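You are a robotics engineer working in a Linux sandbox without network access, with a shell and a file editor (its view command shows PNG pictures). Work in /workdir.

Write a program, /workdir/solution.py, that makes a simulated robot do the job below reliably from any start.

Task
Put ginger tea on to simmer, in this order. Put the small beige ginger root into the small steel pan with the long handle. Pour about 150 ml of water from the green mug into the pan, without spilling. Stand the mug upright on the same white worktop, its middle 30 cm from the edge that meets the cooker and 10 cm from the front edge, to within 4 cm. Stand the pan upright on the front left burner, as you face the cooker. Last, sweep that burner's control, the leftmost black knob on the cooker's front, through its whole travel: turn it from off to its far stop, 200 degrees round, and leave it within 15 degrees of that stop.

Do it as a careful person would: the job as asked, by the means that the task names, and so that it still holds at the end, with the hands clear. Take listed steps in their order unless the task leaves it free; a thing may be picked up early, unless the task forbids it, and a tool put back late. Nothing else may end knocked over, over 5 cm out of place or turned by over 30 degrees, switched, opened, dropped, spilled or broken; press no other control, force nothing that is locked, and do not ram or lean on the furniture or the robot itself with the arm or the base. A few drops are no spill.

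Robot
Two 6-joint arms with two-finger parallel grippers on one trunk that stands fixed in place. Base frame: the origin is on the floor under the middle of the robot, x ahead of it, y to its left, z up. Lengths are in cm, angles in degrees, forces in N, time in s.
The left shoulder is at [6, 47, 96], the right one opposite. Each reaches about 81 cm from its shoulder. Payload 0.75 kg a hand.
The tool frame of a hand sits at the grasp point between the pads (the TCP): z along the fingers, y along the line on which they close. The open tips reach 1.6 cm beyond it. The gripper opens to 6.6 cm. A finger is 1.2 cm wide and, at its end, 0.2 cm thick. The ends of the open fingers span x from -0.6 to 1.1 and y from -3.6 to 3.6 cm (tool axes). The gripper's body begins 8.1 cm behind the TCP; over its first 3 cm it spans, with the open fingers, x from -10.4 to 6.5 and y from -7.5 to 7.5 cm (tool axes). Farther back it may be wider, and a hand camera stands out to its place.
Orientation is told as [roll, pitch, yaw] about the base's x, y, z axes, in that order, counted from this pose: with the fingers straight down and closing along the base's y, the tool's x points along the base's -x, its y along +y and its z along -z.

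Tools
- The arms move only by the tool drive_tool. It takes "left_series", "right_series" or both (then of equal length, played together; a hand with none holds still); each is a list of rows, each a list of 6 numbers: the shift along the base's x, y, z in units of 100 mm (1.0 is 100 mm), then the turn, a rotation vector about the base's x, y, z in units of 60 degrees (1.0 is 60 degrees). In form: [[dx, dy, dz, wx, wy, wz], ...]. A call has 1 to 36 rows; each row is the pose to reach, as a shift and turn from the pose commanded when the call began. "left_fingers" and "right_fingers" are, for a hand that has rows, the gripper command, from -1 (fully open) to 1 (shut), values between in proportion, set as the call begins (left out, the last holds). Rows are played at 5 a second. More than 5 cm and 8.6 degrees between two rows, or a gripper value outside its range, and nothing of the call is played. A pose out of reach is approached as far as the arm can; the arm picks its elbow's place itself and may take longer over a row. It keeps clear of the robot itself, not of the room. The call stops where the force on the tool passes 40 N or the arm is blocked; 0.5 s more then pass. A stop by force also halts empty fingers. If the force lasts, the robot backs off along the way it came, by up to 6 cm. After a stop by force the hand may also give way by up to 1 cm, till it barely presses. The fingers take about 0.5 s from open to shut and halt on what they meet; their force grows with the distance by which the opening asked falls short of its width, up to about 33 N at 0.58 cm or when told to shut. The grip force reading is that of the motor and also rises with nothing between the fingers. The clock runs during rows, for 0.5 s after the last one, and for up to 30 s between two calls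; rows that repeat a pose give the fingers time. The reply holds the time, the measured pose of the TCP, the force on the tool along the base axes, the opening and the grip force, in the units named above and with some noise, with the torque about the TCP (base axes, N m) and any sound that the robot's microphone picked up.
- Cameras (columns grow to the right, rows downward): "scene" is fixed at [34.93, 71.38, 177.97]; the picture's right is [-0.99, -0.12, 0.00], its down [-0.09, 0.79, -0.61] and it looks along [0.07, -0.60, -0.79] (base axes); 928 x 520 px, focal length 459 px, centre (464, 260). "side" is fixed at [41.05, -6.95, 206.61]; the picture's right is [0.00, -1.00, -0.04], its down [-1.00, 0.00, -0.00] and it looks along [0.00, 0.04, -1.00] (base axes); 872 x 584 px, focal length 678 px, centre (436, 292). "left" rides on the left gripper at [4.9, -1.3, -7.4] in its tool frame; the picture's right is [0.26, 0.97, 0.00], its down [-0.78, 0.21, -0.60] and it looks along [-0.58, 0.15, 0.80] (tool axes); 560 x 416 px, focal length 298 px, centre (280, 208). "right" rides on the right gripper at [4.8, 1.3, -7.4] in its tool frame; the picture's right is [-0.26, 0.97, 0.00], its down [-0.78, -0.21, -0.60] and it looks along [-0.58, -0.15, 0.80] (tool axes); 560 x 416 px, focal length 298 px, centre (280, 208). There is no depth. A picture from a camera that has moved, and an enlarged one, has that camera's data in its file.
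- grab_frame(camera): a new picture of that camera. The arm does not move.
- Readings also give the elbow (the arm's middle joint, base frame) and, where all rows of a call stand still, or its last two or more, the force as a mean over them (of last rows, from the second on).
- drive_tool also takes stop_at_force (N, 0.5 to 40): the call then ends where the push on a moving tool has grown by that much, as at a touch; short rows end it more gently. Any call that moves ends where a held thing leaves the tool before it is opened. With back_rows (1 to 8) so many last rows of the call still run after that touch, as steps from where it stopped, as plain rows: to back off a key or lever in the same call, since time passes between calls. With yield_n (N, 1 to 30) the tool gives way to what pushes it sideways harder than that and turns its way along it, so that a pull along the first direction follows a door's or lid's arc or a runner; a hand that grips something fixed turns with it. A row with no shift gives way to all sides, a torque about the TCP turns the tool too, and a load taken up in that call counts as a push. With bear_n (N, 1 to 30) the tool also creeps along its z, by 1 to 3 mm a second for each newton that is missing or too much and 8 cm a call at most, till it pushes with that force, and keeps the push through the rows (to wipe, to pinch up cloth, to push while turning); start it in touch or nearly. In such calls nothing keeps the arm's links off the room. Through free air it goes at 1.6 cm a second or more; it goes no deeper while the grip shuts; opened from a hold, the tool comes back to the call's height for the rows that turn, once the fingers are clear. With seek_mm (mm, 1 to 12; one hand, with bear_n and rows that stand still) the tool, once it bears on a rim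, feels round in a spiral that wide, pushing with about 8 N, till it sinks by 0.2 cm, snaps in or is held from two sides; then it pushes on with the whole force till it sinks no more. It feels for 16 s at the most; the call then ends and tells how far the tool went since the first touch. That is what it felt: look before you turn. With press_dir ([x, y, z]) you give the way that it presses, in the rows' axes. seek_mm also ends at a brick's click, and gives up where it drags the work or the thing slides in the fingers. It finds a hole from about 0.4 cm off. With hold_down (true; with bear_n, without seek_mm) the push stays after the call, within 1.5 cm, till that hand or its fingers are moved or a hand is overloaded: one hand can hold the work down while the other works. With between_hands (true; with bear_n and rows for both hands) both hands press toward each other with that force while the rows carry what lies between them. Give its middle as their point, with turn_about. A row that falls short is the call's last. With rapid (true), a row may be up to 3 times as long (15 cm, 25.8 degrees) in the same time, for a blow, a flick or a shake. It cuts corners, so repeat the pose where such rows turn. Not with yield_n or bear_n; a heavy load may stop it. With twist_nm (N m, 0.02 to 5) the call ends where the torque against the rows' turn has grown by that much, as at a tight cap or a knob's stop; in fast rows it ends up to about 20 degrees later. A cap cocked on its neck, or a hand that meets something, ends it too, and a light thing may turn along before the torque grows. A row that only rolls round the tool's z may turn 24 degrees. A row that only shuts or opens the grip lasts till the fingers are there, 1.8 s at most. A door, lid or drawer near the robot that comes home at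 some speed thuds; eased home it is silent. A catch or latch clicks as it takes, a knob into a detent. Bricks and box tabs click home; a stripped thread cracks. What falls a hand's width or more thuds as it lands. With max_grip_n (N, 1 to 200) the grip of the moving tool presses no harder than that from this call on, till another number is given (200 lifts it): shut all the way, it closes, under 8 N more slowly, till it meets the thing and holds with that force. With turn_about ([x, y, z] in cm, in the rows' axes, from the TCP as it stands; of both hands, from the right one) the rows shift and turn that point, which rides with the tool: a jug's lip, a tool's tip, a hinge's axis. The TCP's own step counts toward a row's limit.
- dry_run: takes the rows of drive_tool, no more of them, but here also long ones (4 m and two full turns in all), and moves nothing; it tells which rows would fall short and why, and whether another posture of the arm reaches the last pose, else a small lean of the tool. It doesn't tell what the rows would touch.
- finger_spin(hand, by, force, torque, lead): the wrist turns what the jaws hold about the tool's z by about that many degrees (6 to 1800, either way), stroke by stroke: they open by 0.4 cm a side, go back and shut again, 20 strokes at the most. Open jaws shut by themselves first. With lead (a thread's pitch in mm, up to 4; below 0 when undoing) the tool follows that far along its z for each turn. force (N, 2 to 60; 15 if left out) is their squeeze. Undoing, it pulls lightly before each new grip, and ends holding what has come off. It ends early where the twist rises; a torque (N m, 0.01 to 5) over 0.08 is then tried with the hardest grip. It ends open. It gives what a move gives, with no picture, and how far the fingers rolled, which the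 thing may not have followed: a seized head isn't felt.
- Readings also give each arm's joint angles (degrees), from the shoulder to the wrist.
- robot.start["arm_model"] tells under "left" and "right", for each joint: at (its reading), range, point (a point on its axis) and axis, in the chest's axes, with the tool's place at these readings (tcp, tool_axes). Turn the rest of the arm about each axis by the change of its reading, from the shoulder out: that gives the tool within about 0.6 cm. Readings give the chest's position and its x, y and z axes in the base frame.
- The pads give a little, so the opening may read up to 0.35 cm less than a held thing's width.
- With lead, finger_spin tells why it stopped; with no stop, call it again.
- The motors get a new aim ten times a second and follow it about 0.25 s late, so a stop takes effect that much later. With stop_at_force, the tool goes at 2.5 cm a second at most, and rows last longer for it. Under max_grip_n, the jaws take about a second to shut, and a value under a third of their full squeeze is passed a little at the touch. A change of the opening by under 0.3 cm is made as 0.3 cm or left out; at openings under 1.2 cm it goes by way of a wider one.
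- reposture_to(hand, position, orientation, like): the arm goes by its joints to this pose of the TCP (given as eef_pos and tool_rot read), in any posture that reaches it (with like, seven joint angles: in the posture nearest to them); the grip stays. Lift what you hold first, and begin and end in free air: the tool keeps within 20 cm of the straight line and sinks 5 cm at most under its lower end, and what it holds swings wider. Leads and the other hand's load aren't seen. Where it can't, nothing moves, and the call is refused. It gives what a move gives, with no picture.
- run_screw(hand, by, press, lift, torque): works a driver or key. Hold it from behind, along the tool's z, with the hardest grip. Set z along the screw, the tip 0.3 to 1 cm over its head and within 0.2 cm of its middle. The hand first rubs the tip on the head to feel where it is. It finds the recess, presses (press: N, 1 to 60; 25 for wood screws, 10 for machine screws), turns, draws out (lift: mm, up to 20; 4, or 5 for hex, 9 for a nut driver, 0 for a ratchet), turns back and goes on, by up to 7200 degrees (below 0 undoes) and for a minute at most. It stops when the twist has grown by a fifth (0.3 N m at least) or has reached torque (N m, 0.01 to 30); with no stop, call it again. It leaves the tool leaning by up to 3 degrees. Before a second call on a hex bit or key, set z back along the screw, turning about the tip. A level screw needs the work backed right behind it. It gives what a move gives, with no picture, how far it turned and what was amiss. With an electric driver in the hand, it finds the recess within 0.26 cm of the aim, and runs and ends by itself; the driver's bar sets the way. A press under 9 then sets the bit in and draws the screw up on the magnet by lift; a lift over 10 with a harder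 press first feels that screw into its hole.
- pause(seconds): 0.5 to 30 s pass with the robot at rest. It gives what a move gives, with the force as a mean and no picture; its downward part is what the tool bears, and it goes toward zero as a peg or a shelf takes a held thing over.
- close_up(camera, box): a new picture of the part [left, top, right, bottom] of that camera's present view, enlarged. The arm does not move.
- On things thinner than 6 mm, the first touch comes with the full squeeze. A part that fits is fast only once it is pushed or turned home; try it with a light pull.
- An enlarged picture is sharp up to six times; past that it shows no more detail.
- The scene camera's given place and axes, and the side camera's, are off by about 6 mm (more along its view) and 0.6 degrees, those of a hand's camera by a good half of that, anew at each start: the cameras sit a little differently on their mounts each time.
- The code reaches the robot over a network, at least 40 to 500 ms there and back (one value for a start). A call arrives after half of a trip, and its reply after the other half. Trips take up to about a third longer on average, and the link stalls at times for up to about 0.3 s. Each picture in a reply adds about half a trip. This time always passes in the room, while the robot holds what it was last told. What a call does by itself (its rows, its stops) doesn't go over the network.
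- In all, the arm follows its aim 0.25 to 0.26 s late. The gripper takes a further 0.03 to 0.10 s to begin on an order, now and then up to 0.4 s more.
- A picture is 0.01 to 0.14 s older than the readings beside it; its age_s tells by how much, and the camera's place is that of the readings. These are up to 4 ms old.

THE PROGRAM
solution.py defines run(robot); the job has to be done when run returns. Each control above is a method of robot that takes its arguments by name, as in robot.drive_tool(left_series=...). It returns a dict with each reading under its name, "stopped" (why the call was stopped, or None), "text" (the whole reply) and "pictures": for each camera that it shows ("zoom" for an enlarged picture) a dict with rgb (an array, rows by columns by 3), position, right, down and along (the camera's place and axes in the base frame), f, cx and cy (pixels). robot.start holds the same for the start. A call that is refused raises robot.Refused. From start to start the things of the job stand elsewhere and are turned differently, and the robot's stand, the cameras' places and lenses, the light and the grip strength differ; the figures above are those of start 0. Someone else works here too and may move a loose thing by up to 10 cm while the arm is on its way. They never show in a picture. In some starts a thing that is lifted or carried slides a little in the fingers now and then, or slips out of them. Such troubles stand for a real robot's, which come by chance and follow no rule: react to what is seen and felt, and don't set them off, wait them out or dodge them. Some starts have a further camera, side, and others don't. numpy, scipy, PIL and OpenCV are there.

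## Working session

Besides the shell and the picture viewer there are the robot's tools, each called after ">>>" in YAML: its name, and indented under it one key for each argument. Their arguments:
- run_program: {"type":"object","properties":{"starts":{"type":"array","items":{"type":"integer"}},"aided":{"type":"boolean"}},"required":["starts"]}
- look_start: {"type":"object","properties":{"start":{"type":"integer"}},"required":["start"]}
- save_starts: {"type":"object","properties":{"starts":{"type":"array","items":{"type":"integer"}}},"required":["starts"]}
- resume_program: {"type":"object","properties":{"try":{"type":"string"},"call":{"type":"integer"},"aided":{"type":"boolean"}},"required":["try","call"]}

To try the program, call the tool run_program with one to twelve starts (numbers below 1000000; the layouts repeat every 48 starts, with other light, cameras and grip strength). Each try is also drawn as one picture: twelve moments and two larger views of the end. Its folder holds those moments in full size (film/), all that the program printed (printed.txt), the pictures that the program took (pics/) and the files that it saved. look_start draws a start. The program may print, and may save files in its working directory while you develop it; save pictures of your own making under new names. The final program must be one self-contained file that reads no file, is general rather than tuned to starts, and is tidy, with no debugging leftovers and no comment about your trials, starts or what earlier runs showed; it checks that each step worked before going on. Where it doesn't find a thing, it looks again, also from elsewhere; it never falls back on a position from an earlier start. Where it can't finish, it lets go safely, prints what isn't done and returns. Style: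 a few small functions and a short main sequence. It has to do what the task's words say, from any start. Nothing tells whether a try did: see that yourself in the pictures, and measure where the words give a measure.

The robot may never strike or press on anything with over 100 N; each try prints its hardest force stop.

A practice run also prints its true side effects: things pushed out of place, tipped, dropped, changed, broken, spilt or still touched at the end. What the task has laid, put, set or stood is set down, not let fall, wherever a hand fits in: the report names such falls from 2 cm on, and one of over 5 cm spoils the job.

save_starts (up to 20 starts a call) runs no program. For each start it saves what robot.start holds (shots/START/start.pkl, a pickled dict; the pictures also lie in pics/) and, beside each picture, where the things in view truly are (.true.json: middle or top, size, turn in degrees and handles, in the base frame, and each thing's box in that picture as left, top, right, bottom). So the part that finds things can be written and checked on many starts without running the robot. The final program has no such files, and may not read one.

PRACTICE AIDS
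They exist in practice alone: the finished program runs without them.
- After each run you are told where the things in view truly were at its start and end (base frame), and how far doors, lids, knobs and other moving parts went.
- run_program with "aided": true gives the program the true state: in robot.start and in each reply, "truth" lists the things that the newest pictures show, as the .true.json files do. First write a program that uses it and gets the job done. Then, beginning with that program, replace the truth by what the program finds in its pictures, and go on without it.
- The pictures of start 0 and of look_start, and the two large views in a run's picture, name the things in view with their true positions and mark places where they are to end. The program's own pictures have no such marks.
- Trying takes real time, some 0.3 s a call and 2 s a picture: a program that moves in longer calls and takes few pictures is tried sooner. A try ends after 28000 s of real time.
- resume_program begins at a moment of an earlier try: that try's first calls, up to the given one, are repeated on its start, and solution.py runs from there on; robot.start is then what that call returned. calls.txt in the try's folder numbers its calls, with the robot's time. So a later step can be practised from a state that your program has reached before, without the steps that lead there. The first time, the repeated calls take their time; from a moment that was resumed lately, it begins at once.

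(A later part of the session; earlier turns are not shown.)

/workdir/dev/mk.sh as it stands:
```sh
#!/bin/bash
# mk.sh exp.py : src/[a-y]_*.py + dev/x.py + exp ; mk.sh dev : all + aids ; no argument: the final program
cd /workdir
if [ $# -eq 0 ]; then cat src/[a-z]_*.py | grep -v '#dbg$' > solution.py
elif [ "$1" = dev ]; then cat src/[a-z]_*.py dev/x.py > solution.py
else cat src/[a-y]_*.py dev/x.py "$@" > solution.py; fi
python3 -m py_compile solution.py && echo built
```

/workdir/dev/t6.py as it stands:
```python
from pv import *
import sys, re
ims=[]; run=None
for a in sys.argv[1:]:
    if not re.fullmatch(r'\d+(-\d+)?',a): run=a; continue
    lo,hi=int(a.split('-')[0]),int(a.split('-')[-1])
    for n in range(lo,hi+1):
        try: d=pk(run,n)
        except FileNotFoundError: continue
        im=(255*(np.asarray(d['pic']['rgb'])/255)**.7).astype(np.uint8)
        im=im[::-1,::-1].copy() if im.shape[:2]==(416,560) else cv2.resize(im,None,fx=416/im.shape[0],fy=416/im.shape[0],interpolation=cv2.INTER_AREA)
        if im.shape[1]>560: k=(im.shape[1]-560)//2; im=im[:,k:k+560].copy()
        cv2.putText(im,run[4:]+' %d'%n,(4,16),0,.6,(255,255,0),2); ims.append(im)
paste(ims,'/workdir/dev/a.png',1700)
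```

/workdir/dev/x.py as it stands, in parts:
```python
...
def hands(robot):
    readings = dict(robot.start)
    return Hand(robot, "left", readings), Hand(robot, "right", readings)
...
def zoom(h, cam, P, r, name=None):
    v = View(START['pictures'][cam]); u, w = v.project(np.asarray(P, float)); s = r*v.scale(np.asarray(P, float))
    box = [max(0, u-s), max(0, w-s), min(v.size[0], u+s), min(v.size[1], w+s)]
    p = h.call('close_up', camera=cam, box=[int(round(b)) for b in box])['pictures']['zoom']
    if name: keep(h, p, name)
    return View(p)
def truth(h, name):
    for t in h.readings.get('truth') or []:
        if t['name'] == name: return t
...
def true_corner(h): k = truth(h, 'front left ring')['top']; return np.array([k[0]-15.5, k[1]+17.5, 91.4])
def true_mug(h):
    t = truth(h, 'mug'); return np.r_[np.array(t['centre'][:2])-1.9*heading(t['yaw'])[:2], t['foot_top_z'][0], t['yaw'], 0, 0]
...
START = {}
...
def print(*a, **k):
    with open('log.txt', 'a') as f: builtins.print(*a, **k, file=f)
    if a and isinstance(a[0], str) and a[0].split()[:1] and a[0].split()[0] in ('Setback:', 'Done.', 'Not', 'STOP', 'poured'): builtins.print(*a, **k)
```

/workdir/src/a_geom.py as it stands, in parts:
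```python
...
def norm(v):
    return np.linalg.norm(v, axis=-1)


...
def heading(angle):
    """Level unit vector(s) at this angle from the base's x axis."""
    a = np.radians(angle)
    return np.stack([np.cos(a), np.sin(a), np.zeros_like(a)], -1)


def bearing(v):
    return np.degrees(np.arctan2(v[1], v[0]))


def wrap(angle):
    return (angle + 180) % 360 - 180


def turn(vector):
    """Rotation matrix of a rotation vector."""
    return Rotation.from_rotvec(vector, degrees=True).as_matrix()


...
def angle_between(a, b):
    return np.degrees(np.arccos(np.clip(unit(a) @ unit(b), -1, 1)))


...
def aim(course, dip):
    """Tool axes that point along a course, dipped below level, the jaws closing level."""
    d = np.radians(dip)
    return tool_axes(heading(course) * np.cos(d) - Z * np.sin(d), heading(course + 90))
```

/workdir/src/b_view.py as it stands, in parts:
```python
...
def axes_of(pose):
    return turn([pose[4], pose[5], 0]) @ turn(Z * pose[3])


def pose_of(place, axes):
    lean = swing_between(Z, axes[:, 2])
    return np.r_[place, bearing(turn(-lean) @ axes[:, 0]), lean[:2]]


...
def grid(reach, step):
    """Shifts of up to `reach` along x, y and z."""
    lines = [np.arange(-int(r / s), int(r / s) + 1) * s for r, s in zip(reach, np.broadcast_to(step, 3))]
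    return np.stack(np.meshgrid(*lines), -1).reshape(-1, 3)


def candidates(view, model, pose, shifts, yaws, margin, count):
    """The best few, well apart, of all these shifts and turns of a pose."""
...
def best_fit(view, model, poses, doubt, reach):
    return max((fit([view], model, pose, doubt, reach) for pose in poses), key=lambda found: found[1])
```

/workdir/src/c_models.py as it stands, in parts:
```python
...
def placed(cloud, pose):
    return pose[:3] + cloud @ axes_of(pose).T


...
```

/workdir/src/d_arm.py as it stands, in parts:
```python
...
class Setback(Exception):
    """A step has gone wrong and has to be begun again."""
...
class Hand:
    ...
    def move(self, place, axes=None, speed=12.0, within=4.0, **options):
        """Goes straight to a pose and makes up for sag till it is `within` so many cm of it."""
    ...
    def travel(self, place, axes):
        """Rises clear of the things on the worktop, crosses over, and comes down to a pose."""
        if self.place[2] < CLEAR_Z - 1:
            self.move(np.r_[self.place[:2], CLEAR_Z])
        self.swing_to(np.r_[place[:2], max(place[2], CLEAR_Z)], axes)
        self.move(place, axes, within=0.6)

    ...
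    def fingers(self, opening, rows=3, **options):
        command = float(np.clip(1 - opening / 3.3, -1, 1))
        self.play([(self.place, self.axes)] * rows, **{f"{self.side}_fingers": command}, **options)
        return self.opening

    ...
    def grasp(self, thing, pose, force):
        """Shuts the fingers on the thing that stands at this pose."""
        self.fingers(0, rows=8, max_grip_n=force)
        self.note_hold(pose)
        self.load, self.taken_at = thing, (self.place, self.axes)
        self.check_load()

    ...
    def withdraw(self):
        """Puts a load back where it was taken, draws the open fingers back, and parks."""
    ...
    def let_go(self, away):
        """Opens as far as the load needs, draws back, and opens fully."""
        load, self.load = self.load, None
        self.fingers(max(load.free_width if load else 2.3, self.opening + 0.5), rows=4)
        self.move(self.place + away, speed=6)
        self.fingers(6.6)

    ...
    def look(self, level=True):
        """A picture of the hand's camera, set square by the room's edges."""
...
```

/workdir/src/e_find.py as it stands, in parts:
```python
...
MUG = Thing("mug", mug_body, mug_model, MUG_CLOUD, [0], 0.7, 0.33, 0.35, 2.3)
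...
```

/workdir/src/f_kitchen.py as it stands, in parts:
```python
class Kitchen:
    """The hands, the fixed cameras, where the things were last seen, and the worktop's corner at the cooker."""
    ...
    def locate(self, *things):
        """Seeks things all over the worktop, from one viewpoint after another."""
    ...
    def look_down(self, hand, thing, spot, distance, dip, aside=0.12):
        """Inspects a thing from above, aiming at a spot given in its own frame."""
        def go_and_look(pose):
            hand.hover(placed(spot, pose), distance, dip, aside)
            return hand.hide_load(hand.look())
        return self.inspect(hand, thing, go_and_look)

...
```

View /workdir/dev/a.png

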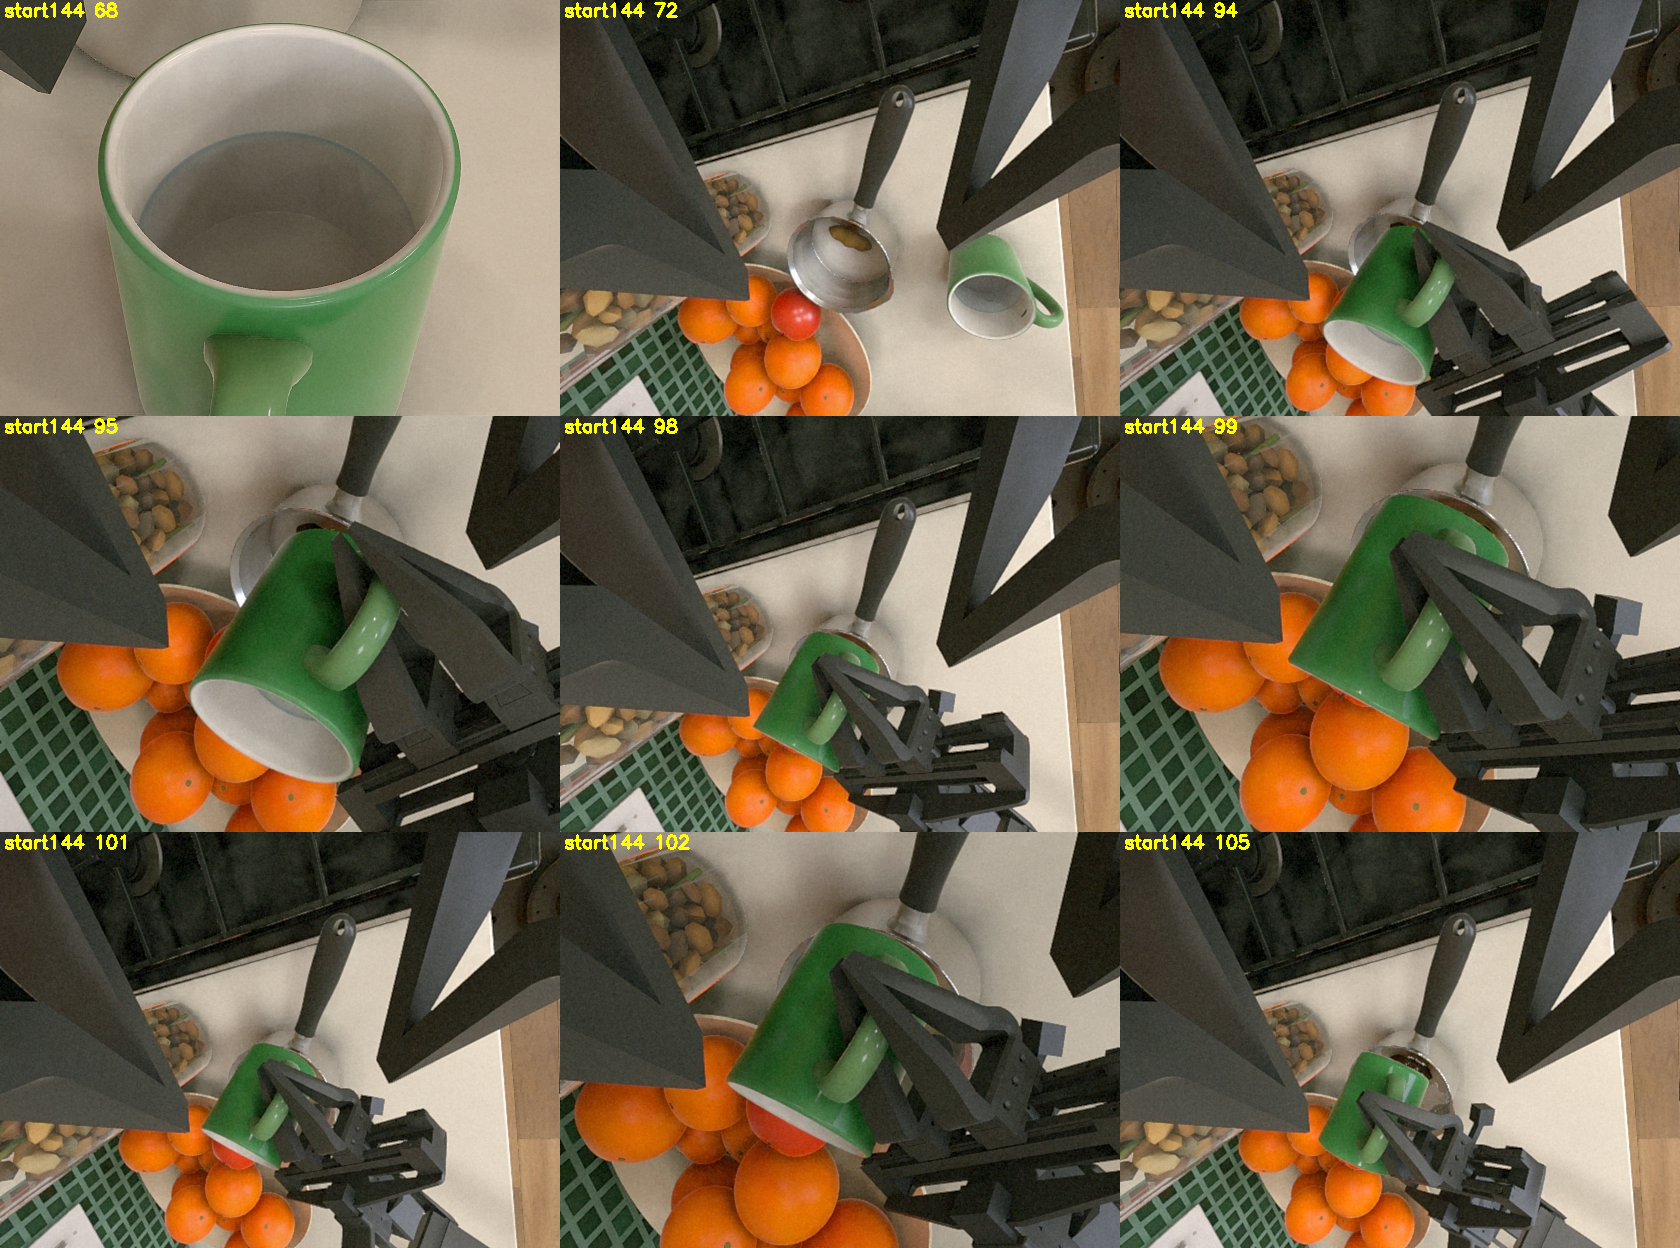

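>>> run_program:
  starts: [147,144,145,166]
  aided: true

```text
start 147: the program ran to its end; ended at 370 s after 233 calls; force stops 0; side effects: none; picture: runs/067_start147/film.png
truly, at the start (base frame, cm): ginger root middle [39.0, 11.7, 92.4], turned -78.0 degrees; milk pan middle [56.9, 16.9, 96.3], turned -125.0 degrees; mug middle [43.4, 27.9, 96.1], turned 150.0 degrees; left worktop top [49.0, 38.0, 91.4], turned -90.0 degrees; front left ring top [51.5, -11.5, 94.6], turned -90.0 degrees; front left knob middle [31.8, -7.9, 85.3], turned to 0.0 degrees (shut 0.0, open 200.0); back right knob middle [31.8, -45.0, 85.3], turned to 0.0 degrees (shut 0.0, open 200.0); front right knob middle [31.8, -56.1, 85.3], turned to 0.0 degrees (shut 0.0, open 200.0); burner cap middle [51.5, -52.5, 92.7], turned -90.0 degrees; right hob grate middle [63.2, -49.6, 92.7], turned -90.0 degrees; back left knob middle [31.8, -19.0, 85.3], turned to 0.0 degrees (shut 0.0, open 200.0)
truly, at the end (base frame, cm): ginger root middle [50.9, -9.6, 96.1], turned -33.0 degrees; milk pan middle [46.6, -16.4, 99.5], turned -126.0 degrees; mug middle [46.3, 37.7, 96.1], turned 163.0 degrees; left worktop top [49.0, 38.0, 91.4], turned -90.0 degrees; front left ring top [51.5, -11.5, 94.6], turned -90.0 degrees; front left knob middle [31.8, -7.9, 85.3], turned to 199.4 degrees (shut 0.0, open 200.0); back right knob middle [31.8, -45.0, 85.3], turned to 0.0 degrees (shut 0.0, open 200.0); front right knob middle [31.8, -56.1, 85.3], turned to 0.0 degrees (shut 0.0, open 200.0); burner cap middle [51.5, -52.5, 92.7], turned -90.0 degrees; right hob grate middle [63.2, -49.6, 92.7], turned -90.0 degrees; back left knob middle [31.8, -19.0, 85.3],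 turned to 0.0 degrees (shut 0.0, open 200.0)
truly, parts that move: front left knob turns from 0 (shut) to 200 (open) degrees: 0 at the start, 0 to 200 on the way, 199.4 at the end; back right knob turns from 0 (shut) to 200 (open) degrees: 0 at the start, 0 to 0 on the way, 0 at the end; front right knob turns from 0 (shut) to 200 (open) degrees: 0 at the start, 0 to 0 on the way, 0 at the end; back left knob turns from 0 (shut) to 200 (open) degrees: 0 at the start, 0 to 0 on the way, 0 at the end; utensil drawer slides from 0 (shut) to 400 (open) mm: 0 at the start, 0 to 0 on the way, 0 at the end; oven door turns from 0 (shut) to 88 (open) degrees: -0 at the start, -0 to -0 on the way, -0 at the end
poured 162.5970547773569
Done.

start 144: the program ran to its end; ended at 404 s after 250 calls; force stops 0; side effects: ginger root was let fall 4 cm into its place; picture: runs/067_start144/film.png
truly, at the start (base frame, cm): ginger root middle [43.6, 0.8, 92.4], turned -80.0 degrees; milk pan middle [61.9, 1.8, 96.3], turned -125.0 degrees; mug middle [48.5, 12.9, 96.1], turned 150.0 degrees; left worktop top [54.0, 23.0, 91.4], turned -90.0 degrees; front left ring top [56.5, -26.5, 94.6], turned -90.0 degrees; front left knob middle [36.8, -22.9, 85.3], turned to 0.0 degrees (shut 0.0, open 200.0); back left knob middle [36.8, -34.0, 85.3], turned to 0.0 degrees (shut 0.0, open 200.0); burner cap middle [56.5, -26.5, 92.7], turned -90.0 degrees
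truly, at the end (base frame, cm): ginger root middle [55.8, -26.2, 96.1], turned -40.0 degrees; milk pan middle [50.8, -31.6, 99.5], turned -125.0 degrees; mug middle [50.1, 21.4, 96.1], turned 163.0 degrees; left worktop top [54.0, 23.0, 91.4], turned -90.0 degrees; front left ring top [56.5, -26.5, 94.6], turned -90.0 degrees; front left knob middle [36.8, -22.9, 85.3], turned to 200.0 degrees (shut 0.0, open 200.0); back right knob middle [36.8, -60.0, 85.3], turned to 0.0 degrees (shut 0.0, open 200.0); back left knob middle [36.8, -34.0, 85.3], turned to 0.0 degrees (shut 0.0, open 200.0); front right knob middle [36.8, -71.1, 85.3], turned to 0.0 degrees (shut 0.0, open 200.0); burner cap middle [56.5, -67.5, 92.7], turned -90.0 degrees; burner cap middle [56.5, -26.5, 92.7], turned -90.0 degrees
truly, parts that move: front left knob turns from 0 (shut) to 200 (open) degrees: 0 at the start, 0 to 200 on the way, 200 at the end; back left knob turns from 0 (shut) to 200 (open) degrees: 0 at the start, 0 to 0 on the way, 0 at the end; back right knob turns from 0 (shut) to 200 (open) degrees: 0 at the start, 0 to 0 on the way, 0 at the end; front right knob turns from 0 (shut) to 200 (open) degrees: 0 at the start, 0 to 0 on the way, 0 at the end; utensil drawer slides from 0 (shut) to 400 (open) mm: 0 at the start, 0 to 0 on the way, 0 at the end; oven door turns from 0 (shut) to 88 (open) degrees: -0 at the start, -0 to -0 on the way, -0 at the end
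poured 147.20325077476684
Done.

start 145: the program ran to its end; ended at 463 s after 281 calls; force stops 5, the hardest at 41 N; side effects: spilled 42 ml or g; something was spilt; picture: runs/067_start145/film.png
truly, at the start (base frame, cm): ginger root middle [33.5, -2.9, 92.4], turned 70.0 degrees; milk pan middle [51.9, 1.9, 96.3], turned -125.0 degrees; mug middle [38.4, 12.9, 96.1], turned 150.0 degrees; left worktop top [44.0, 23.0, 91.4], turned -90.0 degrees; front left ring top [46.5, -26.5, 94.6], turned -90.0 degrees; front left knob middle [26.8, -22.9, 85.3], turned to 0.0 degrees (shut 0.0, open 200.0); back right knob middle [26.8, -60.0, 85.3], turned to 0.0 degrees (shut 0.0, open 200.0); back left knob middle [26.8, -34.0, 85.3], turned to 0.0 degrees (shut 0.0, open 200.0); burner cap middle [46.5, -67.5, 92.7], turned -90.0 degrees; burner cap middle [46.5, -26.5, 92.7], turned -90.0 degrees; right hob grate middle [58.2, -64.6, 92.7], turned -90.0 degrees; front right knob middle [26.8, -71.1, 85.3], turned to 0.0 degrees (shut 0.0, open 200.0); left hob grate middle [58.2, -29.4, 92.7], turned -90.0 degrees; orange middle [64.9, 29.8, 98.0], turned -54.0 degrees; orange middle [70.2, 35.9, 99.2], turned -110.0 degrees
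truly, at the end (base frame, cm): ginger root middle [47.6, -26.6, 96.1], turned 130.0 degrees; milk pan middle [42.0, -32.1, 99.5], turned -132.0 degrees; mug middle [41.7, 21.6, 96.1], turned 161.0 degrees; left worktop top [44.0, 23.0, 91.4], turned -90.0 degrees; front left ring top [46.5, -26.5, 94.6], turned -90.0 degrees; front left knob middle [26.8, -22.9, 85.3], turned to 199.0 degrees (shut 0.0, open 200.0); back right knob middle [26.8, -60.0, 85.3], turned to 0.0 degrees (shut 0.0, open 200.0); back left knob middle [26.8, -34.0, 85.3], turned to 0.0 degrees (shut 0.0, open 200.0); burner cap middle [46.5, -67.5, 92.7], turned -90.0 degrees; burner cap middle [46.5, -26.5, 92.7], turned -90.0 degrees; front right knob middle [26.8, -71.1, 85.3], turned to 0.0 degrees (shut 0.0, open 200.0); right hob grate middle [58.2, -64.6, 92.7], turned -90.0 degrees; left hob grate middle [58.2, -29.3, 92.7], turned -90.0 degrees; orange middle [64.9, 29.8, 98.0], turned -54.0 degrees
truly, parts that move: front left knob turns from 0 (shut) to 200 (open) degrees: 0 at the start, 0 to 199.7 on the way, 199 at the end; back right knob turns from 0 (shut) to 200 (open) degrees: 0 at the start, 0 to 0 on the way, 0 at the end; back left knob turns from 0 (shut) to 200 (open) degrees: 0 at the start, 0 to 0 on the way, 0 at the end; front right knob turns from 0 (shut) to 200 (open) degrees: 0 at the start, 0 to 0 on the way, 0 at the end; utensil drawer slides from 0 (shut) to 400 (open) mm: 0 at the start, 0 to 0 on the way, 0 at the end; oven door turns from 0 (shut) to 88 (open) degrees: -0 at the start, -0 to -0 on the way, -0 at the end
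Setback: the mug doesn't show in the hand
STOP stopped in row 3 (left hand): the force on the tool passed its limit at 40 
poured 149.1274762750906
STOP stopped in row 1 (right hand): the force on the tool passed its limit at 41
STOP stopped in row 3 (right hand): the held thing left the tool; the commanded 
STOP stopped in row 1 (right hand): the force on the tool passed its limit at 40
STOP stopped in row 1 (right hand): the force on the tool passed its limit at 40
STOP stopped in row 1 (right hand): the force on the tool passed its limit at 40
Done.

start 166: the program ran to its end; ended at 398 s after 234 calls; force stops 1, the hardest at 40 N; side effects: ginger root was let fall 3 cm into its place; picture: runs/067_start166/film.png
truly, at the start (base frame, cm): ginger root middle [43.7, 1.2, 92.4], turned -77.0 degrees; milk pan middle [61.9, 1.9, 96.3], turned -125.0 degrees; mug middle [48.4, 12.9, 96.1], turned 150.0 degrees; left worktop top [54.0, 23.0, 91.4], turned -90.0 degrees; front left ring top [56.5, -26.5, 94.6], turned -90.0 degrees; front left knob middle [36.8, -22.9, 85.3], turned to 0.0 degrees (shut 0.0, open 200.0); back right knob middle [36.8, -60.0, 85.3], turned to 0.0 degrees (shut 0.0, open 200.0); back left knob middle [36.8, -34.0, 85.3], turned to 0.0 degrees (shut 0.0, open 200.0); front right knob middle [36.8, -71.1, 85.3], turned to 0.0 degrees (shut 0.0, open 200.0); burner cap middle [56.5, -67.5, 92.7], turned -90.0 degrees; burner cap middle [56.5, -26.5, 92.7], turned -90.0 degrees
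truly, at the end (base frame, cm): ginger root middle [56.7, -27.4, 96.2], turned -37.0 degrees; milk pan middle [51.0, -33.3, 99.5], turned -131.0 degrees; mug middle [51.2, 21.6, 96.1], turned 155.0 degrees; left worktop top [54.0, 23.0, 91.4], turned -90.0 degrees; front left ring top [56.5, -26.5, 94.6], turned -90.0 degrees; front left knob middle [36.8, -22.9, 85.3], turned to 199.9 degrees (shut 0.0, open 200.0); back right knob middle [36.8, -60.0, 85.3], turned to 0.0 degrees (shut 0.0, open 200.0); back left knob middle [36.8, -34.0, 85.3], turned to 0.0 degrees (shut 0.0, open 200.0); front right knob middle [36.8, -71.1, 85.3], turned to 0.0 degrees (shut 0.0, open 200.0); burner cap middle [56.5, -67.5, 92.7], turned -90.0 degrees; burner cap middle [56.5, -26.5, 92.7], turned -90.0 degrees
truly, parts that move: front left knob turns from 0 (shut) to 200 (open) degrees: 0 at the start, 0 to 200 on the way, 199.9 at the end; back right knob turns from 0 (shut) to 200 (open) degrees: 0 at the start, 0 to 0 on the way, 0 at the end; back left knob turns from 0 (shut) to 200 (open) degrees: 0 at the start, 0 to 0 on the way, 0 at the end; front right knob turns from 0 (shut) to 200 (open) degrees: 0 at the start, 0 to 0 on the way, 0 at the end; utensil drawer slides from 0 (shut) to 400 (open) mm: 0 at the start, 0 to 0 on the way, 0 at the end; oven door turns from 0 (shut) to 88 (open) degrees: -0 at the start, -0 to -0 on the way, -0 at the end
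STOP stopped in row 15 (left hand): the force on the tool passed its limit at 40
poured 154.90015277606187
STOP stopped in row 12 (right hand): the held thing left the tool; the commanded
Done.
```

```bash
cd /workdir; sed -n '/^water/,/^knob/p' runs/067_start145/log.txt | cut -c1-220 | head -90; echo; grep -A30 -m1 "^near \[.* .* .* .* .* " runs/067_start147/log.txt | grep -v "^water\|^inspect" | cut -c1-200 | head -18
```

```text
water [ 39.85  12.13  92.04 149.72] 0.38 depth 3.43 0.42 ml 211
inspect mug [ 39.85  12.03  91.86 149.53] 0.48 [ 2.75  0.09 -1.07]
water [ 39.8   12.06  92.22 149.6 ] 0.4 depth 3.5 0.41 ml 208
inspect mug [ 39.87  12.13  92.11 149.5 ] 0.46 [ 2.73  0.2  -1.21]
water [ 39.84  12.15  92.24 149.48] 0.39 depth 3.5 0.4 ml 208
inspect pan [  56.27    7.96   91.39 -123.24] 0.67 [-3.9  -0.71 -4.24]
near [ 39.36  12.4   90.57 149.59  -0.01  -0.05] 0.63 [-3.65 -1.47 -2.32]
near [ 39.36  12.38  90.53 149.59  -0.01  -0.09] 0.5 [-2.46 -1.29 -2.3 ]
 t 105.0 l [ 46.07   2.17 112.89] [  52.4  -82.7 -122.7] F [-12.  11.  -5.] w 0.73 33.1 q [  38.   15.    0.   92.  109.   34. -121.] 
handle 0.2 0.67 Setback: the mug doesn't show in the hand
STOP stopped in row 3 (left hand): the force on the tool passed its limit at 40 
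folded 57.8 54.3 [ 42.9    4.39 110.51] [ 25.5 -14.2  -1.2]
over [ 0.02 -0.17  1.86] [-2.4  2.2 14.5]
further [-0.01 -0.15  1.56] [-9.1  8.2 30.5]
locate [('mug', array([ 39.29,  15.57,  91.4 , 125.4 ]), 0.42), ('pan', array([  55.46,    8.53,   91.4 , -123.13]), 0.62)]
inspect mug [ 39.11  16.09  91.86 124.42] 0.4 [ 2.37  0.17 -0.69]
water [ 39.07  16.13  92.12 124.51] 0.35 depth 5.08 0.35 ml 147
inspect mug [ 38.99  16.01  92.1  124.46] 0.4 [ 2.88  0.3  -1.11]
water [ 38.94  16.05  92.3  124.48] 0.36 depth 4.93 0.34 ml 153
inspect mug [ 38.98  16.17  92.2  124.58] 0.43 [ 2.62  0.59 -1.64]
water [ 38.93  16.19  92.3  124.49] 0.37 depth 4.98 0.32 ml 151
inspect pan [  55.98    8.09   91.22 -123.13] 0.65 [-3.47 -0.89 -3.42]
near [ 38.94  16.27  90.44 124.47   0.05   0.04] 0.63 [-2.42 -1.46 -0.57]
near [ 39.11  16.3   90.51 124.5   -0.01   0.07] 0.61 [-3.39 -1.36 -1.25]
 t 199.3 l [ 45.86   2.18 112.49] [  38.5  -81.9 -110. ] F [-12.  12.  -5.] w 0.55 32.9 q [  38.   15.    0.   91.  104.   34. -116.] 
handle 0.1 0.69 watch 0.51 tilt 21.9 slid [ 2.  2. -7.] pan [-1.1 -1.6 -1.4] ('true', 22, 104.7) err [-0.1 -0.1  0. ] edge [-1.1 -1.8 13.6]
handle 0.1 0.68 watch 0.67 tilt 45.1 slid [ 2.  0. -6.] pan [-0.4 -0.8  0.7] ('true', 45, 99.6) err [-0.1 -0.2  0.1] edge [-0.2 -3.3  9.2]
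handle 0.2 0.68 watch 0.7 tilt 46.2 slid [ 2.  0. -6.] pan [-0.1  0.  -0.1] ('true', 46, 97.9) err [-0.2 -0.1 -0. ] edge [ 0.4 -3.9  7.3]
handle 0.2 0.69 watch 0.72 tilt 55.7 slid [ 1.  0. -5.] pan [-0.1 -0.1  0.4] ('true', 56, 97.9) err [-0.1  0.  -0. ] edge [ 0.9 -4.1  7.6]
handle 0.1 0.69 watch 0.62 tilt 63.3 slid [ 1.  0. -4.] pan [-0.1 -0.   0.4] ('true', 64, 97.7) err [-0.1 -0.  -0.2] edge [ 0.9 -4.4  7.3]
 t 222.5 l [ 49.72   4.63 110.38] [-124.1  -47.6   50. ] F [-2.  0.  2.] w 0.55 32.9 q [  35.   28.    0.   96.  147.   64. -114.] 
handle 0.2 0.68 watch 0.48 tilt 71.3 slid [ 1. -1. -5.] pan [-0.1 -0.1 -0.1] ('true', 71, 97.9) err [-0.1 -0.1 -0.1] edge [ 0.9 -5.3  7.7]
aimed 69.2
handle 0.2 0.69 watch 0.56 tilt 21.2 slid [ 2.  2. -6.] pan [ 0.6  0.9 -1.6] ('true', 21, 101.0) err [-0.1 -0.2  0.1] edge [ 0.5 -4.   9.9]
over [ 0.13 -0.07  1.75] [1.5 0.  1.8]
further [-0.08 -0.07 -0.39] [ 1.4 -0.5  3.4]
 t 243.7 l [35.72 21.75 96.23] [  39.   -60.5 -158.3] F [ 1. -0.  3.] w 0.52 32.5 q [  13.   18.    0.  110.   65.   85. -150.] 
[ 0.11 -1.18  1.84] ('true', 11, 91.8)
rolled [ 0.15 -0.28  0.58] ('true', 0, 91.4)
inspect mug [ 43.59  20.9   91.41 160.06] 0.49 [ 2.82 -0.49 -0.86]
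water [ 43.49  20.94  91.98 160.13] 0.4 depth 7.38 0.21 ml 59
inspect mug [ 43.28  21.19  91.95 160.16] 0.41 [ 2.51  0.31 -1.12]
water [ 43.23  21.2   92.21 160.13] 0.35 depth 7.4 0.19 ml 58
inspect mug [ 43.1   21.33  92.12 160.34] 0.52 [ 2.52  0.85 -1.52]
water [ 43.05  21.35  92.26 160.29] 0.44 depth 7.15 0.17 ml 67
poured 149.1274762750906
burner [ 14.5  -18.25   0.2 ] [0.82] [ 3.08 -4.24 -1.14]
inspect pan [  55.81    7.46   91.21 -123.36] 0.54 [ 4.   -2.33 -4.5 ]
near t 289.8 r [ 42.37 -13.11 100.57] [ 67.1   5.2 -33.5] F [-0.  0.  6.] w 6.6 0.0 q [ 34.   4.   0. 122. 113.  25. -30.] 
handle [1.63 0.85 1.54] 0.37 [ 3.29 -1.15 -5.15]
at handle [-0.02  0.12  0.01] [ -9.4 -10.7   0.9]
grip t 300.3 r [ 49.05  -4.45 100.2 ] [ 66.4   5.2 -34.7] F [-3. -5.  3.] w 2.17 33.9 q [ 39.  21.   0.  97.  99.  17. -11.] 
('true', 2, 91.3)
lifted t 305.7 r [ 47.42  -7.36 113.01] [ 75.3   5.9 -33.6] F [14. 12. -5.] w 2.05 32.9 q [37.  7.  0. 96. 84. 21.  7.] 
('true', 3, 104.0)
over [0.08 0.18 1.64] [2.7 0.4 5.4]
further [ 0.04 -0.2   0.62] [-4.8 -2.  17. ]
down ('true', 5, 92.9)
off burner [ 1.03 -0.05  0.52] 0.65
knob [ 3.46 -2.39 -0.35] 0.97 angle -0.2 0.96 ('true', 0.0)

near [ 38.86  12.55  92.62 103.35] 0.62 [-1.09 -0.44 -1.89]
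at ginger [-0.18 -0.1  -0.01] [ 1.1 -1.4  6.5] [-0.17  0.   -0.98]
touched [-0.22 -0.19 -0.57] [ 2.  -2.2  5.8]
gripped [-0.14 -0.16 -0.65] 2.6
release [0.   0.   2.42] [ 0.18 -0.18  0.25] dip 68
ginger area 12.958008566400673
near [ 45.45  27.93  91.89 149.81   0.02  -0.03] 0.52 [-0.3   1.16 -2.24]
near [ 45.47  27.94  91.85 149.83   0.    -0.09] 0.51 [ 0.27  1.36 -2.06]
 t 109.2 l [ 52.21  14.61 112.91] [  65.8  -83.5 -119.5] F [-15.  10.  -6.] w 0.57 31.1 q [  26.    8.    0.  103.  121.   33. -133.] 
handle 0.1 0.64 watch 0.46 tilt 12.8 slid [1. 4. 2.] pan [ 1.3 -0.6 -0.4] ('true', 14, 105.4) err [-0.4 -0.2 -0.2] edge [-2.2 -2.6 14.1]
handle 0.1 0.63 watch 0.61 tilt 37.1 slid [1. 5. 2.] pan [-0.  -0.4  0.6] ('true', 37, 99.7) err [-0.4  0.  -0.3] edge [ 0.  -3.4  8.8]
handle 0.1 0.62 watch 0.63 tilt 37.4 slid [1. 5. 2.] pan [-0.   0.1  0. ] ('true', 38, 98.5) err [-0.4 -0.1 -0.2] edge [ 0.7 -3.5  7.6]
handle 0.1 0.66 watch 0.66 tilt 51.4 slid [1. 5. 4.] pan [-0.1 -0.1  0.7] ('true', 54, 98.4) err [-0.3  0.3 -0.3] edge [ 1.  -3.8  7.6]
handle 0.2 0.67 watch 0.4 tilt 67.4 slid [1. 4. 3.] pan [-0.  -0.1  0.2] ('true', 68, 98.2) err [-0.3  0.3 -0.5] edge [ 1.  -5.   7.5]
 t 134.8 l [ 57.94  20.1  111.55] [-122.6  -37.8   70. ] F [0. 0. 1.] w 0.57 31.1 q [  21.   23.    0.  104.  160.   65. -115.] 
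handle 0.2 0.67 watch 0.44 tilt 71.9 slid [1. 4. 2.] pan [ 0.1  0.2 -0.2] ('true', 72, 98.1) err [-0.3  0.1 -0.2] edge [ 0.9 -5.3  7.7]
aimed 70.7
handle 0.2 0.64 watch 0.56 tilt 20.5 slid [1. 5. 2.] pan [ 0.2  0.2 -1.4] ('true', 21, 101.2) err [-0.4 -0.1 -0.3] edge [ 0.3 -3.1  9.8]
```

```bash
cd /workdir; ls runs/067_start145/*.pkl | xargs -n1 basename | tr '\n' ' ' | cut -c1-300; python3 dev/t6.py 067_start145 58-80; grep -h "slid" runs/058*/log.txt runs/067*/log.txt | awk '{print}' | sed 's/.*watch/watch/' | cut -c1-48 | awk 'NR%7==1' 
```

```text
p001.pkl p002.pkl p005.pkl p008.pkl p009.pkl p012.pkl p015.pkl p025.pkl p036.pkl p039.pkl p040.pkl p043.pkl p044.pkl p047.pkl p048.pkl p051.pkl p055.pkl p057.pkl p066.pkl p067.pkl p087.pkl p088.pkl p091.pkl p092.pkl p095.pkl p096.pkl p099.pkl p100.pkl p103.pkl p106.pkl p108.pkl p118.pkl p119.pkl p12
watch 0.58 tilt 15.9 slid [2. 6. 2.] pan [ 2.8 -
watch 0.6 tilt 20.4 slid [ 2.  2. -5.] pan [-0.7
watch 0.45 tilt 14.8 slid [-0.  1.  3.] pan [ 1.
watch 0.46 tilt 12.2 slid [0. 3. 4.] pan [ 1.6  
watch 0.5 tilt 18.1 slid [ 2.  4. -3.] pan [ 0.5
watch 0.56 tilt 24.7 slid [ 2.  1. -9.] pan [-0.
watch 0.48 tilt 16.2 slid [ 1.  3. -1.] pan [ 1.
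watch 0.43 tilt 17.6 slid [ 0. -0. -0.] pan [ 1.
watch 0.55 tilt 18.7 slid [-0. -1. -1.] pan [ 0.
watch 0.42 tilt 12.9 slid [0. 3. 4.] pan [ 1.2 -
watch 0.38 tilt 13.2 slid [-1.  0.  4.] pan [ 2.
watch 0.48 tilt 16.1 slid [-1. -1.  5.] pan [ 2.
watch 0.46 tilt 16.1 slid [-1. -0.  5.] pan [ 1.
watch 0.51 tilt 21.9 slid [ 2.  2. -7.] pan [-1.
watch 0.46 tilt 12.8 slid [1. 4. 2.] pan [ 1.3 -
watch 0.36 tilt 32.8 slid [  4.   3. -14.] pan [
```

View /workdir/dev/a.png

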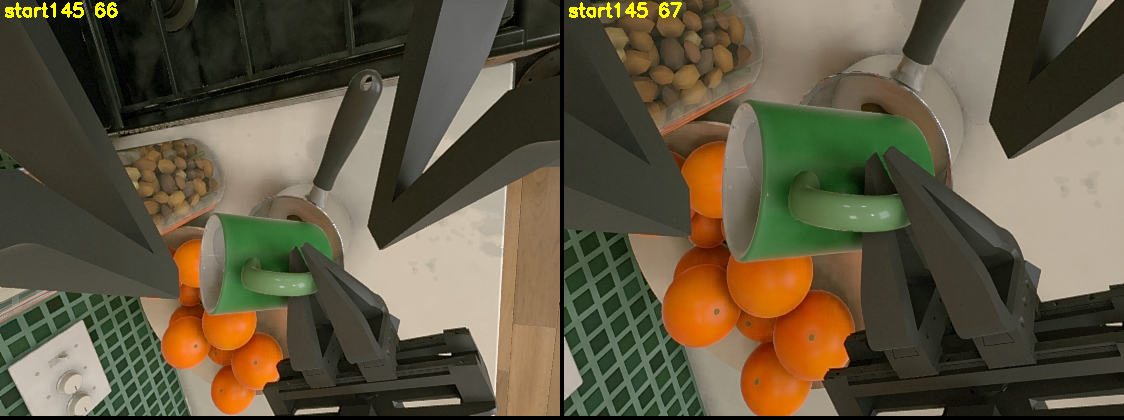

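```bash
cd /workdir; cat > dev/e31.py <<'E'

def run(robot):
    START.update(robot.start)
    START['pictures'] = {c: robot.grab_frame(camera=c)['pictures'][c] for c in ('scene',)}
    h, r = hands(robot)
    t0 = robot.start['t']
    back, roll = VARIANTS[0 if t0 < 102 else 1]
    course = bearing(h.axes[:, 2])
    axes = turn(heading(course) * roll) @ turn(-heading(course + 90) * back) @ h.axes
    h.move(h.place + 2 * Z, speed=4)
    h.move(h.place + 8 * Z, axes, speed=6, within=1)
    def state(tag):
        zoom(h, 'scene', h.place+2*h.axes[:, 2], 13, 'z' + tag); t = truth(h, 'mug')
        rel = turn(-Z * course) @ (np.array(t['centre']) - h.place)
        builtins.print(tag, 'w', h.opening, 'tilt', t['tilt'], 'yaw', t['yaw'], 'rel', rel.round(1), 'dip', round(angle_between(Z, h.axes[:, 2]) - 90))
    builtins.print('variant', back, roll); state('0')
    for i, (gap, rows) in enumerate(((0.5, 1), (0.5, 4), (1.0, 3), (1.6, 3))):
        h.fingers(h.opening + gap, rows=rows); w = h.opening
        h.fingers(0, rows=6)
        state(f'{i+1}_{w}')
VARIANTS = [(0, 0), (22, 0)]
E
dev/mk.sh dev/e31.py
```

```text
built
```

>>> resume_program:
  try: "061_start147"
  call: 66
  aided: true

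```text
start 147: the program ran to its end; ended at 123 s after 16 calls; force stops 0; side effects: mug broken; spilled 190 ml or g; something was spilt; picture: runs/068_start147/film.png
truly, at the start (base frame, cm): ginger root middle [39.0, 11.7, 92.4], turned -78.0 degrees; milk pan middle [56.9, 16.9, 96.3], turned -125.0 degrees; mug middle [43.4, 27.9, 96.1], turned 150.0 degrees; left worktop top [49.0, 38.0, 91.4], turned -90.0 degrees; front left ring top [51.5, -11.5, 94.6], turned -90.0 degrees; front left knob middle [31.8, -7.9, 85.3], turned to 0.0 degrees (shut 0.0, open 200.0); back right knob middle [31.8, -45.0, 85.3], turned to 0.0 degrees (shut 0.0, open 200.0); front right knob middle [31.8, -56.1, 85.3], turned to 0.0 degrees (shut 0.0, open 200.0); burner cap middle [51.5, -52.5, 92.7], turned -90.0 degrees; right hob grate middle [63.2, -49.6, 92.7], turned -90.0 degrees; back left knob middle [31.8, -19.0, 85.3], turned to 0.0 degrees (shut 0.0, open 200.0)
truly, at the end (base frame, cm): ginger root middle [60.5, 23.9, 92.9], turned -26.0 degrees; milk pan middle [56.5, 17.1, 96.3], turned -123.0 degrees; mug middle [797.8, -3072.2, -6003.8], turned 158.0 degrees; left worktop top [49.0, 38.0, 91.4], turned -90.0 degrees; front left ring top [51.5, -11.5, 94.6], turned -90.0 degrees; front left knob middle [31.8, -7.9, 85.3], turned to 0.0 degrees (shut 0.0, open 200.0); pink gerbera middle [76.2, 13.6, 115.6], turned -90.0 degrees; burner cap middle [51.5, -11.5, 92.7], turned -90.0 degrees; apple middle [70.5, 30.2, 97.5], turned -104.0 degrees; tall glass vase middle [79.5, 14.8, 110.6], turned -90.0 degrees; pink gerbera middle [76.4, 18.8, 115.3], turned -90.0 degrees; utensil drawer middle [57.4, 38.4, 77.4], slid to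 0.0 (shut 0.0, open 40.0); cream gerbera middle [78.7, 10.1, 115.6], turned -90.0 degrees; orange middle [69.9, 44.8, 98.0], turned -54.0 degrees; wide hand towel middle [35.3, 32.4, 69.5], its own corners [[34.3, 42.5, 60.1], [34.4, 23.6, 59.5], [35.5, 23.2, 58.3], [35.9, 41.9, 58.3]], 8% lying open; orange middle [73.3, 37.4, 98.3], turned -51.0 degrees
truly, parts that move: front left knob turns from 0 (shut) to 200 (open) degrees: 0 at the start, 0 to 0 on the way, 0 at the end; back right knob turns from 0 (shut) to 200 (open) degrees: 0 at the start, 0 to 0 on the way, 0 at the end; front right knob turns from 0 (shut) to 200 (open) degrees: 0 at the start, 0 to 0 on the way, 0 at the end; back left knob turns from 0 (shut) to 200 (open) degrees: 0 at the start, 0 to 0 on the way, 0 at the end; utensil drawer slides from 0 (shut) to 400 (open) mm: 0 at the start, 0 to 0 on the way, 0 at the end
variant 0 0
0 w 0.55 tilt 10 yaw 170.0 rel [-1.7  4.8  0.1] dip 19
1_1.02 w 1.1 tilt 74 yaw 37.0 rel [ 0.  -0.8 -5.2] dip 19
2_1.6 w 0.0 tilt 142 yaw 158.0 rel [ 2753.4  1616.6 -6108.8] dip 18
3_1.0 w 0.0 tilt 142 yaw 158.0 rel [ 2753.4  1616.6 -6108.9] dip 18
4_1.6 w 0.0 tilt 142 yaw 158.0 rel [ 2753.4  1616.6 -6109. ] dip 18
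```

>>> resume_program:
  try: "061_start147"
  call: 67
  aided: true

```text
start 147: the program ran to its end; ended at 130 s after 16 calls; force stops 0; side effects: mug broken; spilled 192 ml or g; mug was dropped, not set down; something was spilt; picture: runs/069_start147/film.png
truly, at the start (base frame, cm): ginger root middle [39.0, 11.7, 92.4], turned -78.0 degrees; milk pan middle [56.9, 16.9, 96.3], turned -125.0 degrees; mug middle [43.4, 27.9, 96.1], turned 150.0 degrees; left worktop top [49.0, 38.0, 91.4], turned -90.0 degrees; front left ring top [51.5, -11.5, 94.6], turned -90.0 degrees; front left knob middle [31.8, -7.9, 85.3], turned to 0.0 degrees (shut 0.0, open 200.0); back right knob middle [31.8, -45.0, 85.3], turned to 0.0 degrees (shut 0.0, open 200.0); front right knob middle [31.8, -56.1, 85.3], turned to 0.0 degrees (shut 0.0, open 200.0); burner cap middle [51.5, -52.5, 92.7], turned -90.0 degrees; right hob grate middle [63.2, -49.6, 92.7], turned -90.0 degrees; back left knob middle [31.8, -19.0, 85.3], turned to 0.0 degrees (shut 0.0, open 200.0)
truly, at the end (base frame, cm): ginger root middle [60.5, 23.9, 92.9], turned -26.0 degrees; milk pan middle [56.5, 17.1, 96.3], turned -123.0 degrees; mug middle [804.9, -3069.7, -6001.4], turned 66.0 degrees; left worktop top [49.0, 38.0, 91.4], turned -90.0 degrees; front left ring top [51.5, -11.5, 94.6], turned -90.0 degrees; front left knob middle [31.8, -7.9, 85.3], turned to 0.0 degrees (shut 0.0, open 200.0); pink gerbera middle [76.2, 13.6, 115.6], turned -90.0 degrees; burner cap middle [51.5, -11.5, 92.7], turned -90.0 degrees; apple middle [70.5, 30.2, 97.5], turned -104.0 degrees; tall glass vase middle [79.5, 14.8, 110.6], turned -90.0 degrees; pink gerbera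 middle [76.4, 18.8, 115.3], turned -90.0 degrees; cream gerbera middle [78.7, 10.1, 115.6], turned -90.0 degrees; orange middle [69.9, 44.8, 98.0], turned -54.0 degrees; left hob grate middle [63.2, -14.4, 92.7], turned -90.0 degrees; orange middle [73.3, 37.4, 98.3], turned -51.0 degrees; utensil drawer middle [57.4, 38.4, 77.4], slid to 0.0 (shut 0.0, open 40.0)
truly, parts that move: front left knob turns from 0 (shut) to 200 (open) degrees: 0 at the start, 0 to 0 on the way, 0 at the end; back right knob turns from 0 (shut) to 200 (open) degrees: 0 at the start, 0 to 0 on the way, 0 at the end; front right knob turns from 0 (shut) to 200 (open) degrees: 0 at the start, 0 to 0 on the way, 0 at the end; back left knob turns from 0 (shut) to 200 (open) degrees: 0 at the start, 0 to 0 on the way, 0 at the end; utensil drawer slides from 0 (shut) to 400 (open) mm: 0 at the start, 0 to 0 on the way, 0 at the end
variant 22 0
0 w 0.47 tilt 13 yaw 166.0 rel [-1.8  4.6 -0.9] dip -3
1_0.95 w 0.55 tilt 22 yaw 157.0 rel [-1.3  4.6 -1.2] dip -3
2_0.93 w 0.88 tilt 59 yaw 134.0 rel [ 0.   2.7 -3.5] dip -3
3_1.9 w 0.93 tilt 60 yaw 131.0 rel [ 0.5  2.6 -3.8] dip -3
4_2.52 w 0.0 tilt 85 yaw 66.0 rel [ 2716.6  1676.3 -6110.4] dip -4
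```

```bash
cd /workdir; cat > dev/e32.py <<'E'

P = {}
def mug_grip(mug, back):
    axes = axes_of(mug) @ turn(P['roll'] * Y) @ aim(90 + P['obl'], P['dip'])
    return placed(np.array([P['r'], 0, P['z']]), mug) + (P['depth'] - back) * axes[:, 2], axes

def cycle(K, home):
    h = K.left
    mug, _ = K.look_down(h, MUG, 2.5 * X + 7 * Z, 19, 86)
    h.travel(*mug_grip(mug, 10))
    for back, reach in ((6, 2.4), (P['depth'] + 0.4, 1)):
        view = h.look()
        spots = [mug, *candidates(view, mug_model, mug, grid([reach] * 3, 0.3), [0], 0.3, 3)]
        mug, score = best_fit(view, mug_model, spots, [2, 2, 2, 0.5, 0.5, 0.5], 0.6)
        h.move(*mug_grip(mug, back), speed=5, within=0.25, left_fingers=0.12)
    h.move(*mug_grip(mug, 0), speed=3, left_fingers=0.35)
    h.grasp(MUG, mug, 200)
    course = bearing(h.axes[:, 2])
    def state():
        zoom(h, 'scene', h.place+2*h.axes[:, 2], 13); t = truth(h, 'mug')
        return h.axes.T @ (np.array(t['centre']) - h.place), t
    r0, t0 = state(); w0 = h.opening
    place, axes0 = h.taken_at
    axes = turn(heading(course) * -P['away']) @ turn(-heading(course + 90) * P['back']) @ axes0
    hang = pose_of(place + axes @ h.hold[0], axes @ h.hold[1])
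    lift = mug[2] + 3.2 - placed(MUG.cloud, hang)[:, 2].min()
    h.move(h.place + 2 * Z, speed=4)
    h.move(place + lift * Z, axes, speed=6, within=0.5)
    r1, t1 = state()
    out = f"{P['name']:28s} drag {wrap(t0['yaw'] - mug[3]):3.0f} w {w0:.2f}/{h.opening:.2f} lift {norm(r1 - r0):.1f} tilt {t1['tilt']:2d} foot {t1['foot_top_z'][0] - 91.4:.1f} |"
    for i in range(4):
        h.load = None
        h.fingers(h.opening + 0.5, rows=1); h.fingers(0, rows=5)
        r, t = state()
        out += f" {norm(r - r1):.1f}({t['tilt']})"
        if norm(r - r1) > 1.6: break
    builtins.print(out)
    h.load = MUG
    shift = np.r_[home[:2] - np.array(t0['centre'][:2]), 0]
    h.move(place + shift + 3 * Z, turn(Z * (150 - t0['yaw'])) @ axes0, speed=4, within=1)
    h.move(place + shift, speed=2, left_fingers=0.45)
    h.let_go(-7 * h.axes[:, 2])
    zoom(h, 'scene', home, 13); t = truth(h, 'mug')
    if t['tilt'] > 5: raise Setback('tipped')
    K.poses['mug'] = true_mug(h)

def run(robot):
    START.update(robot.start)
    K = Kitchen(robot); K.cameras = ['scene']
    K.corner = true_corner(K.left) if truth(K.left, 'front left ring') else None
    K.poses['mug'] = true_mug(K.left); home = np.array(truth(K.left, 'mug')['centre'])
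    for v in VARIANTS:
        P.update(roll=17, obl=8, dip=23, r=7.05, z=4.85, depth=2.4, back=22, away=0); P.update(v); P['name'] = ' '.join(f'{k}={x}' for k, x in v.items())
        try: cycle(K, home)
        except Setback as e:
            builtins.print(P['name'], e)
            if 'tipped' in str(e): return
            K.left.withdraw(); K.locate(MUG)
E
cat > dev/v32.py <<'E'
VARIANTS = [dict(back=22), dict(back=30), dict(back=15, away=15), dict(back=22, away=-12), dict(depth=3.1), dict(roll=8), dict(roll=26), dict(obl=0), dict(obl=16), dict(z=5.5), dict(z=4.3), dict(back=0, away=18), dict(back=0)]
E
dev/mk.sh dev/e32.py dev/v32.py
```

```text
built
```

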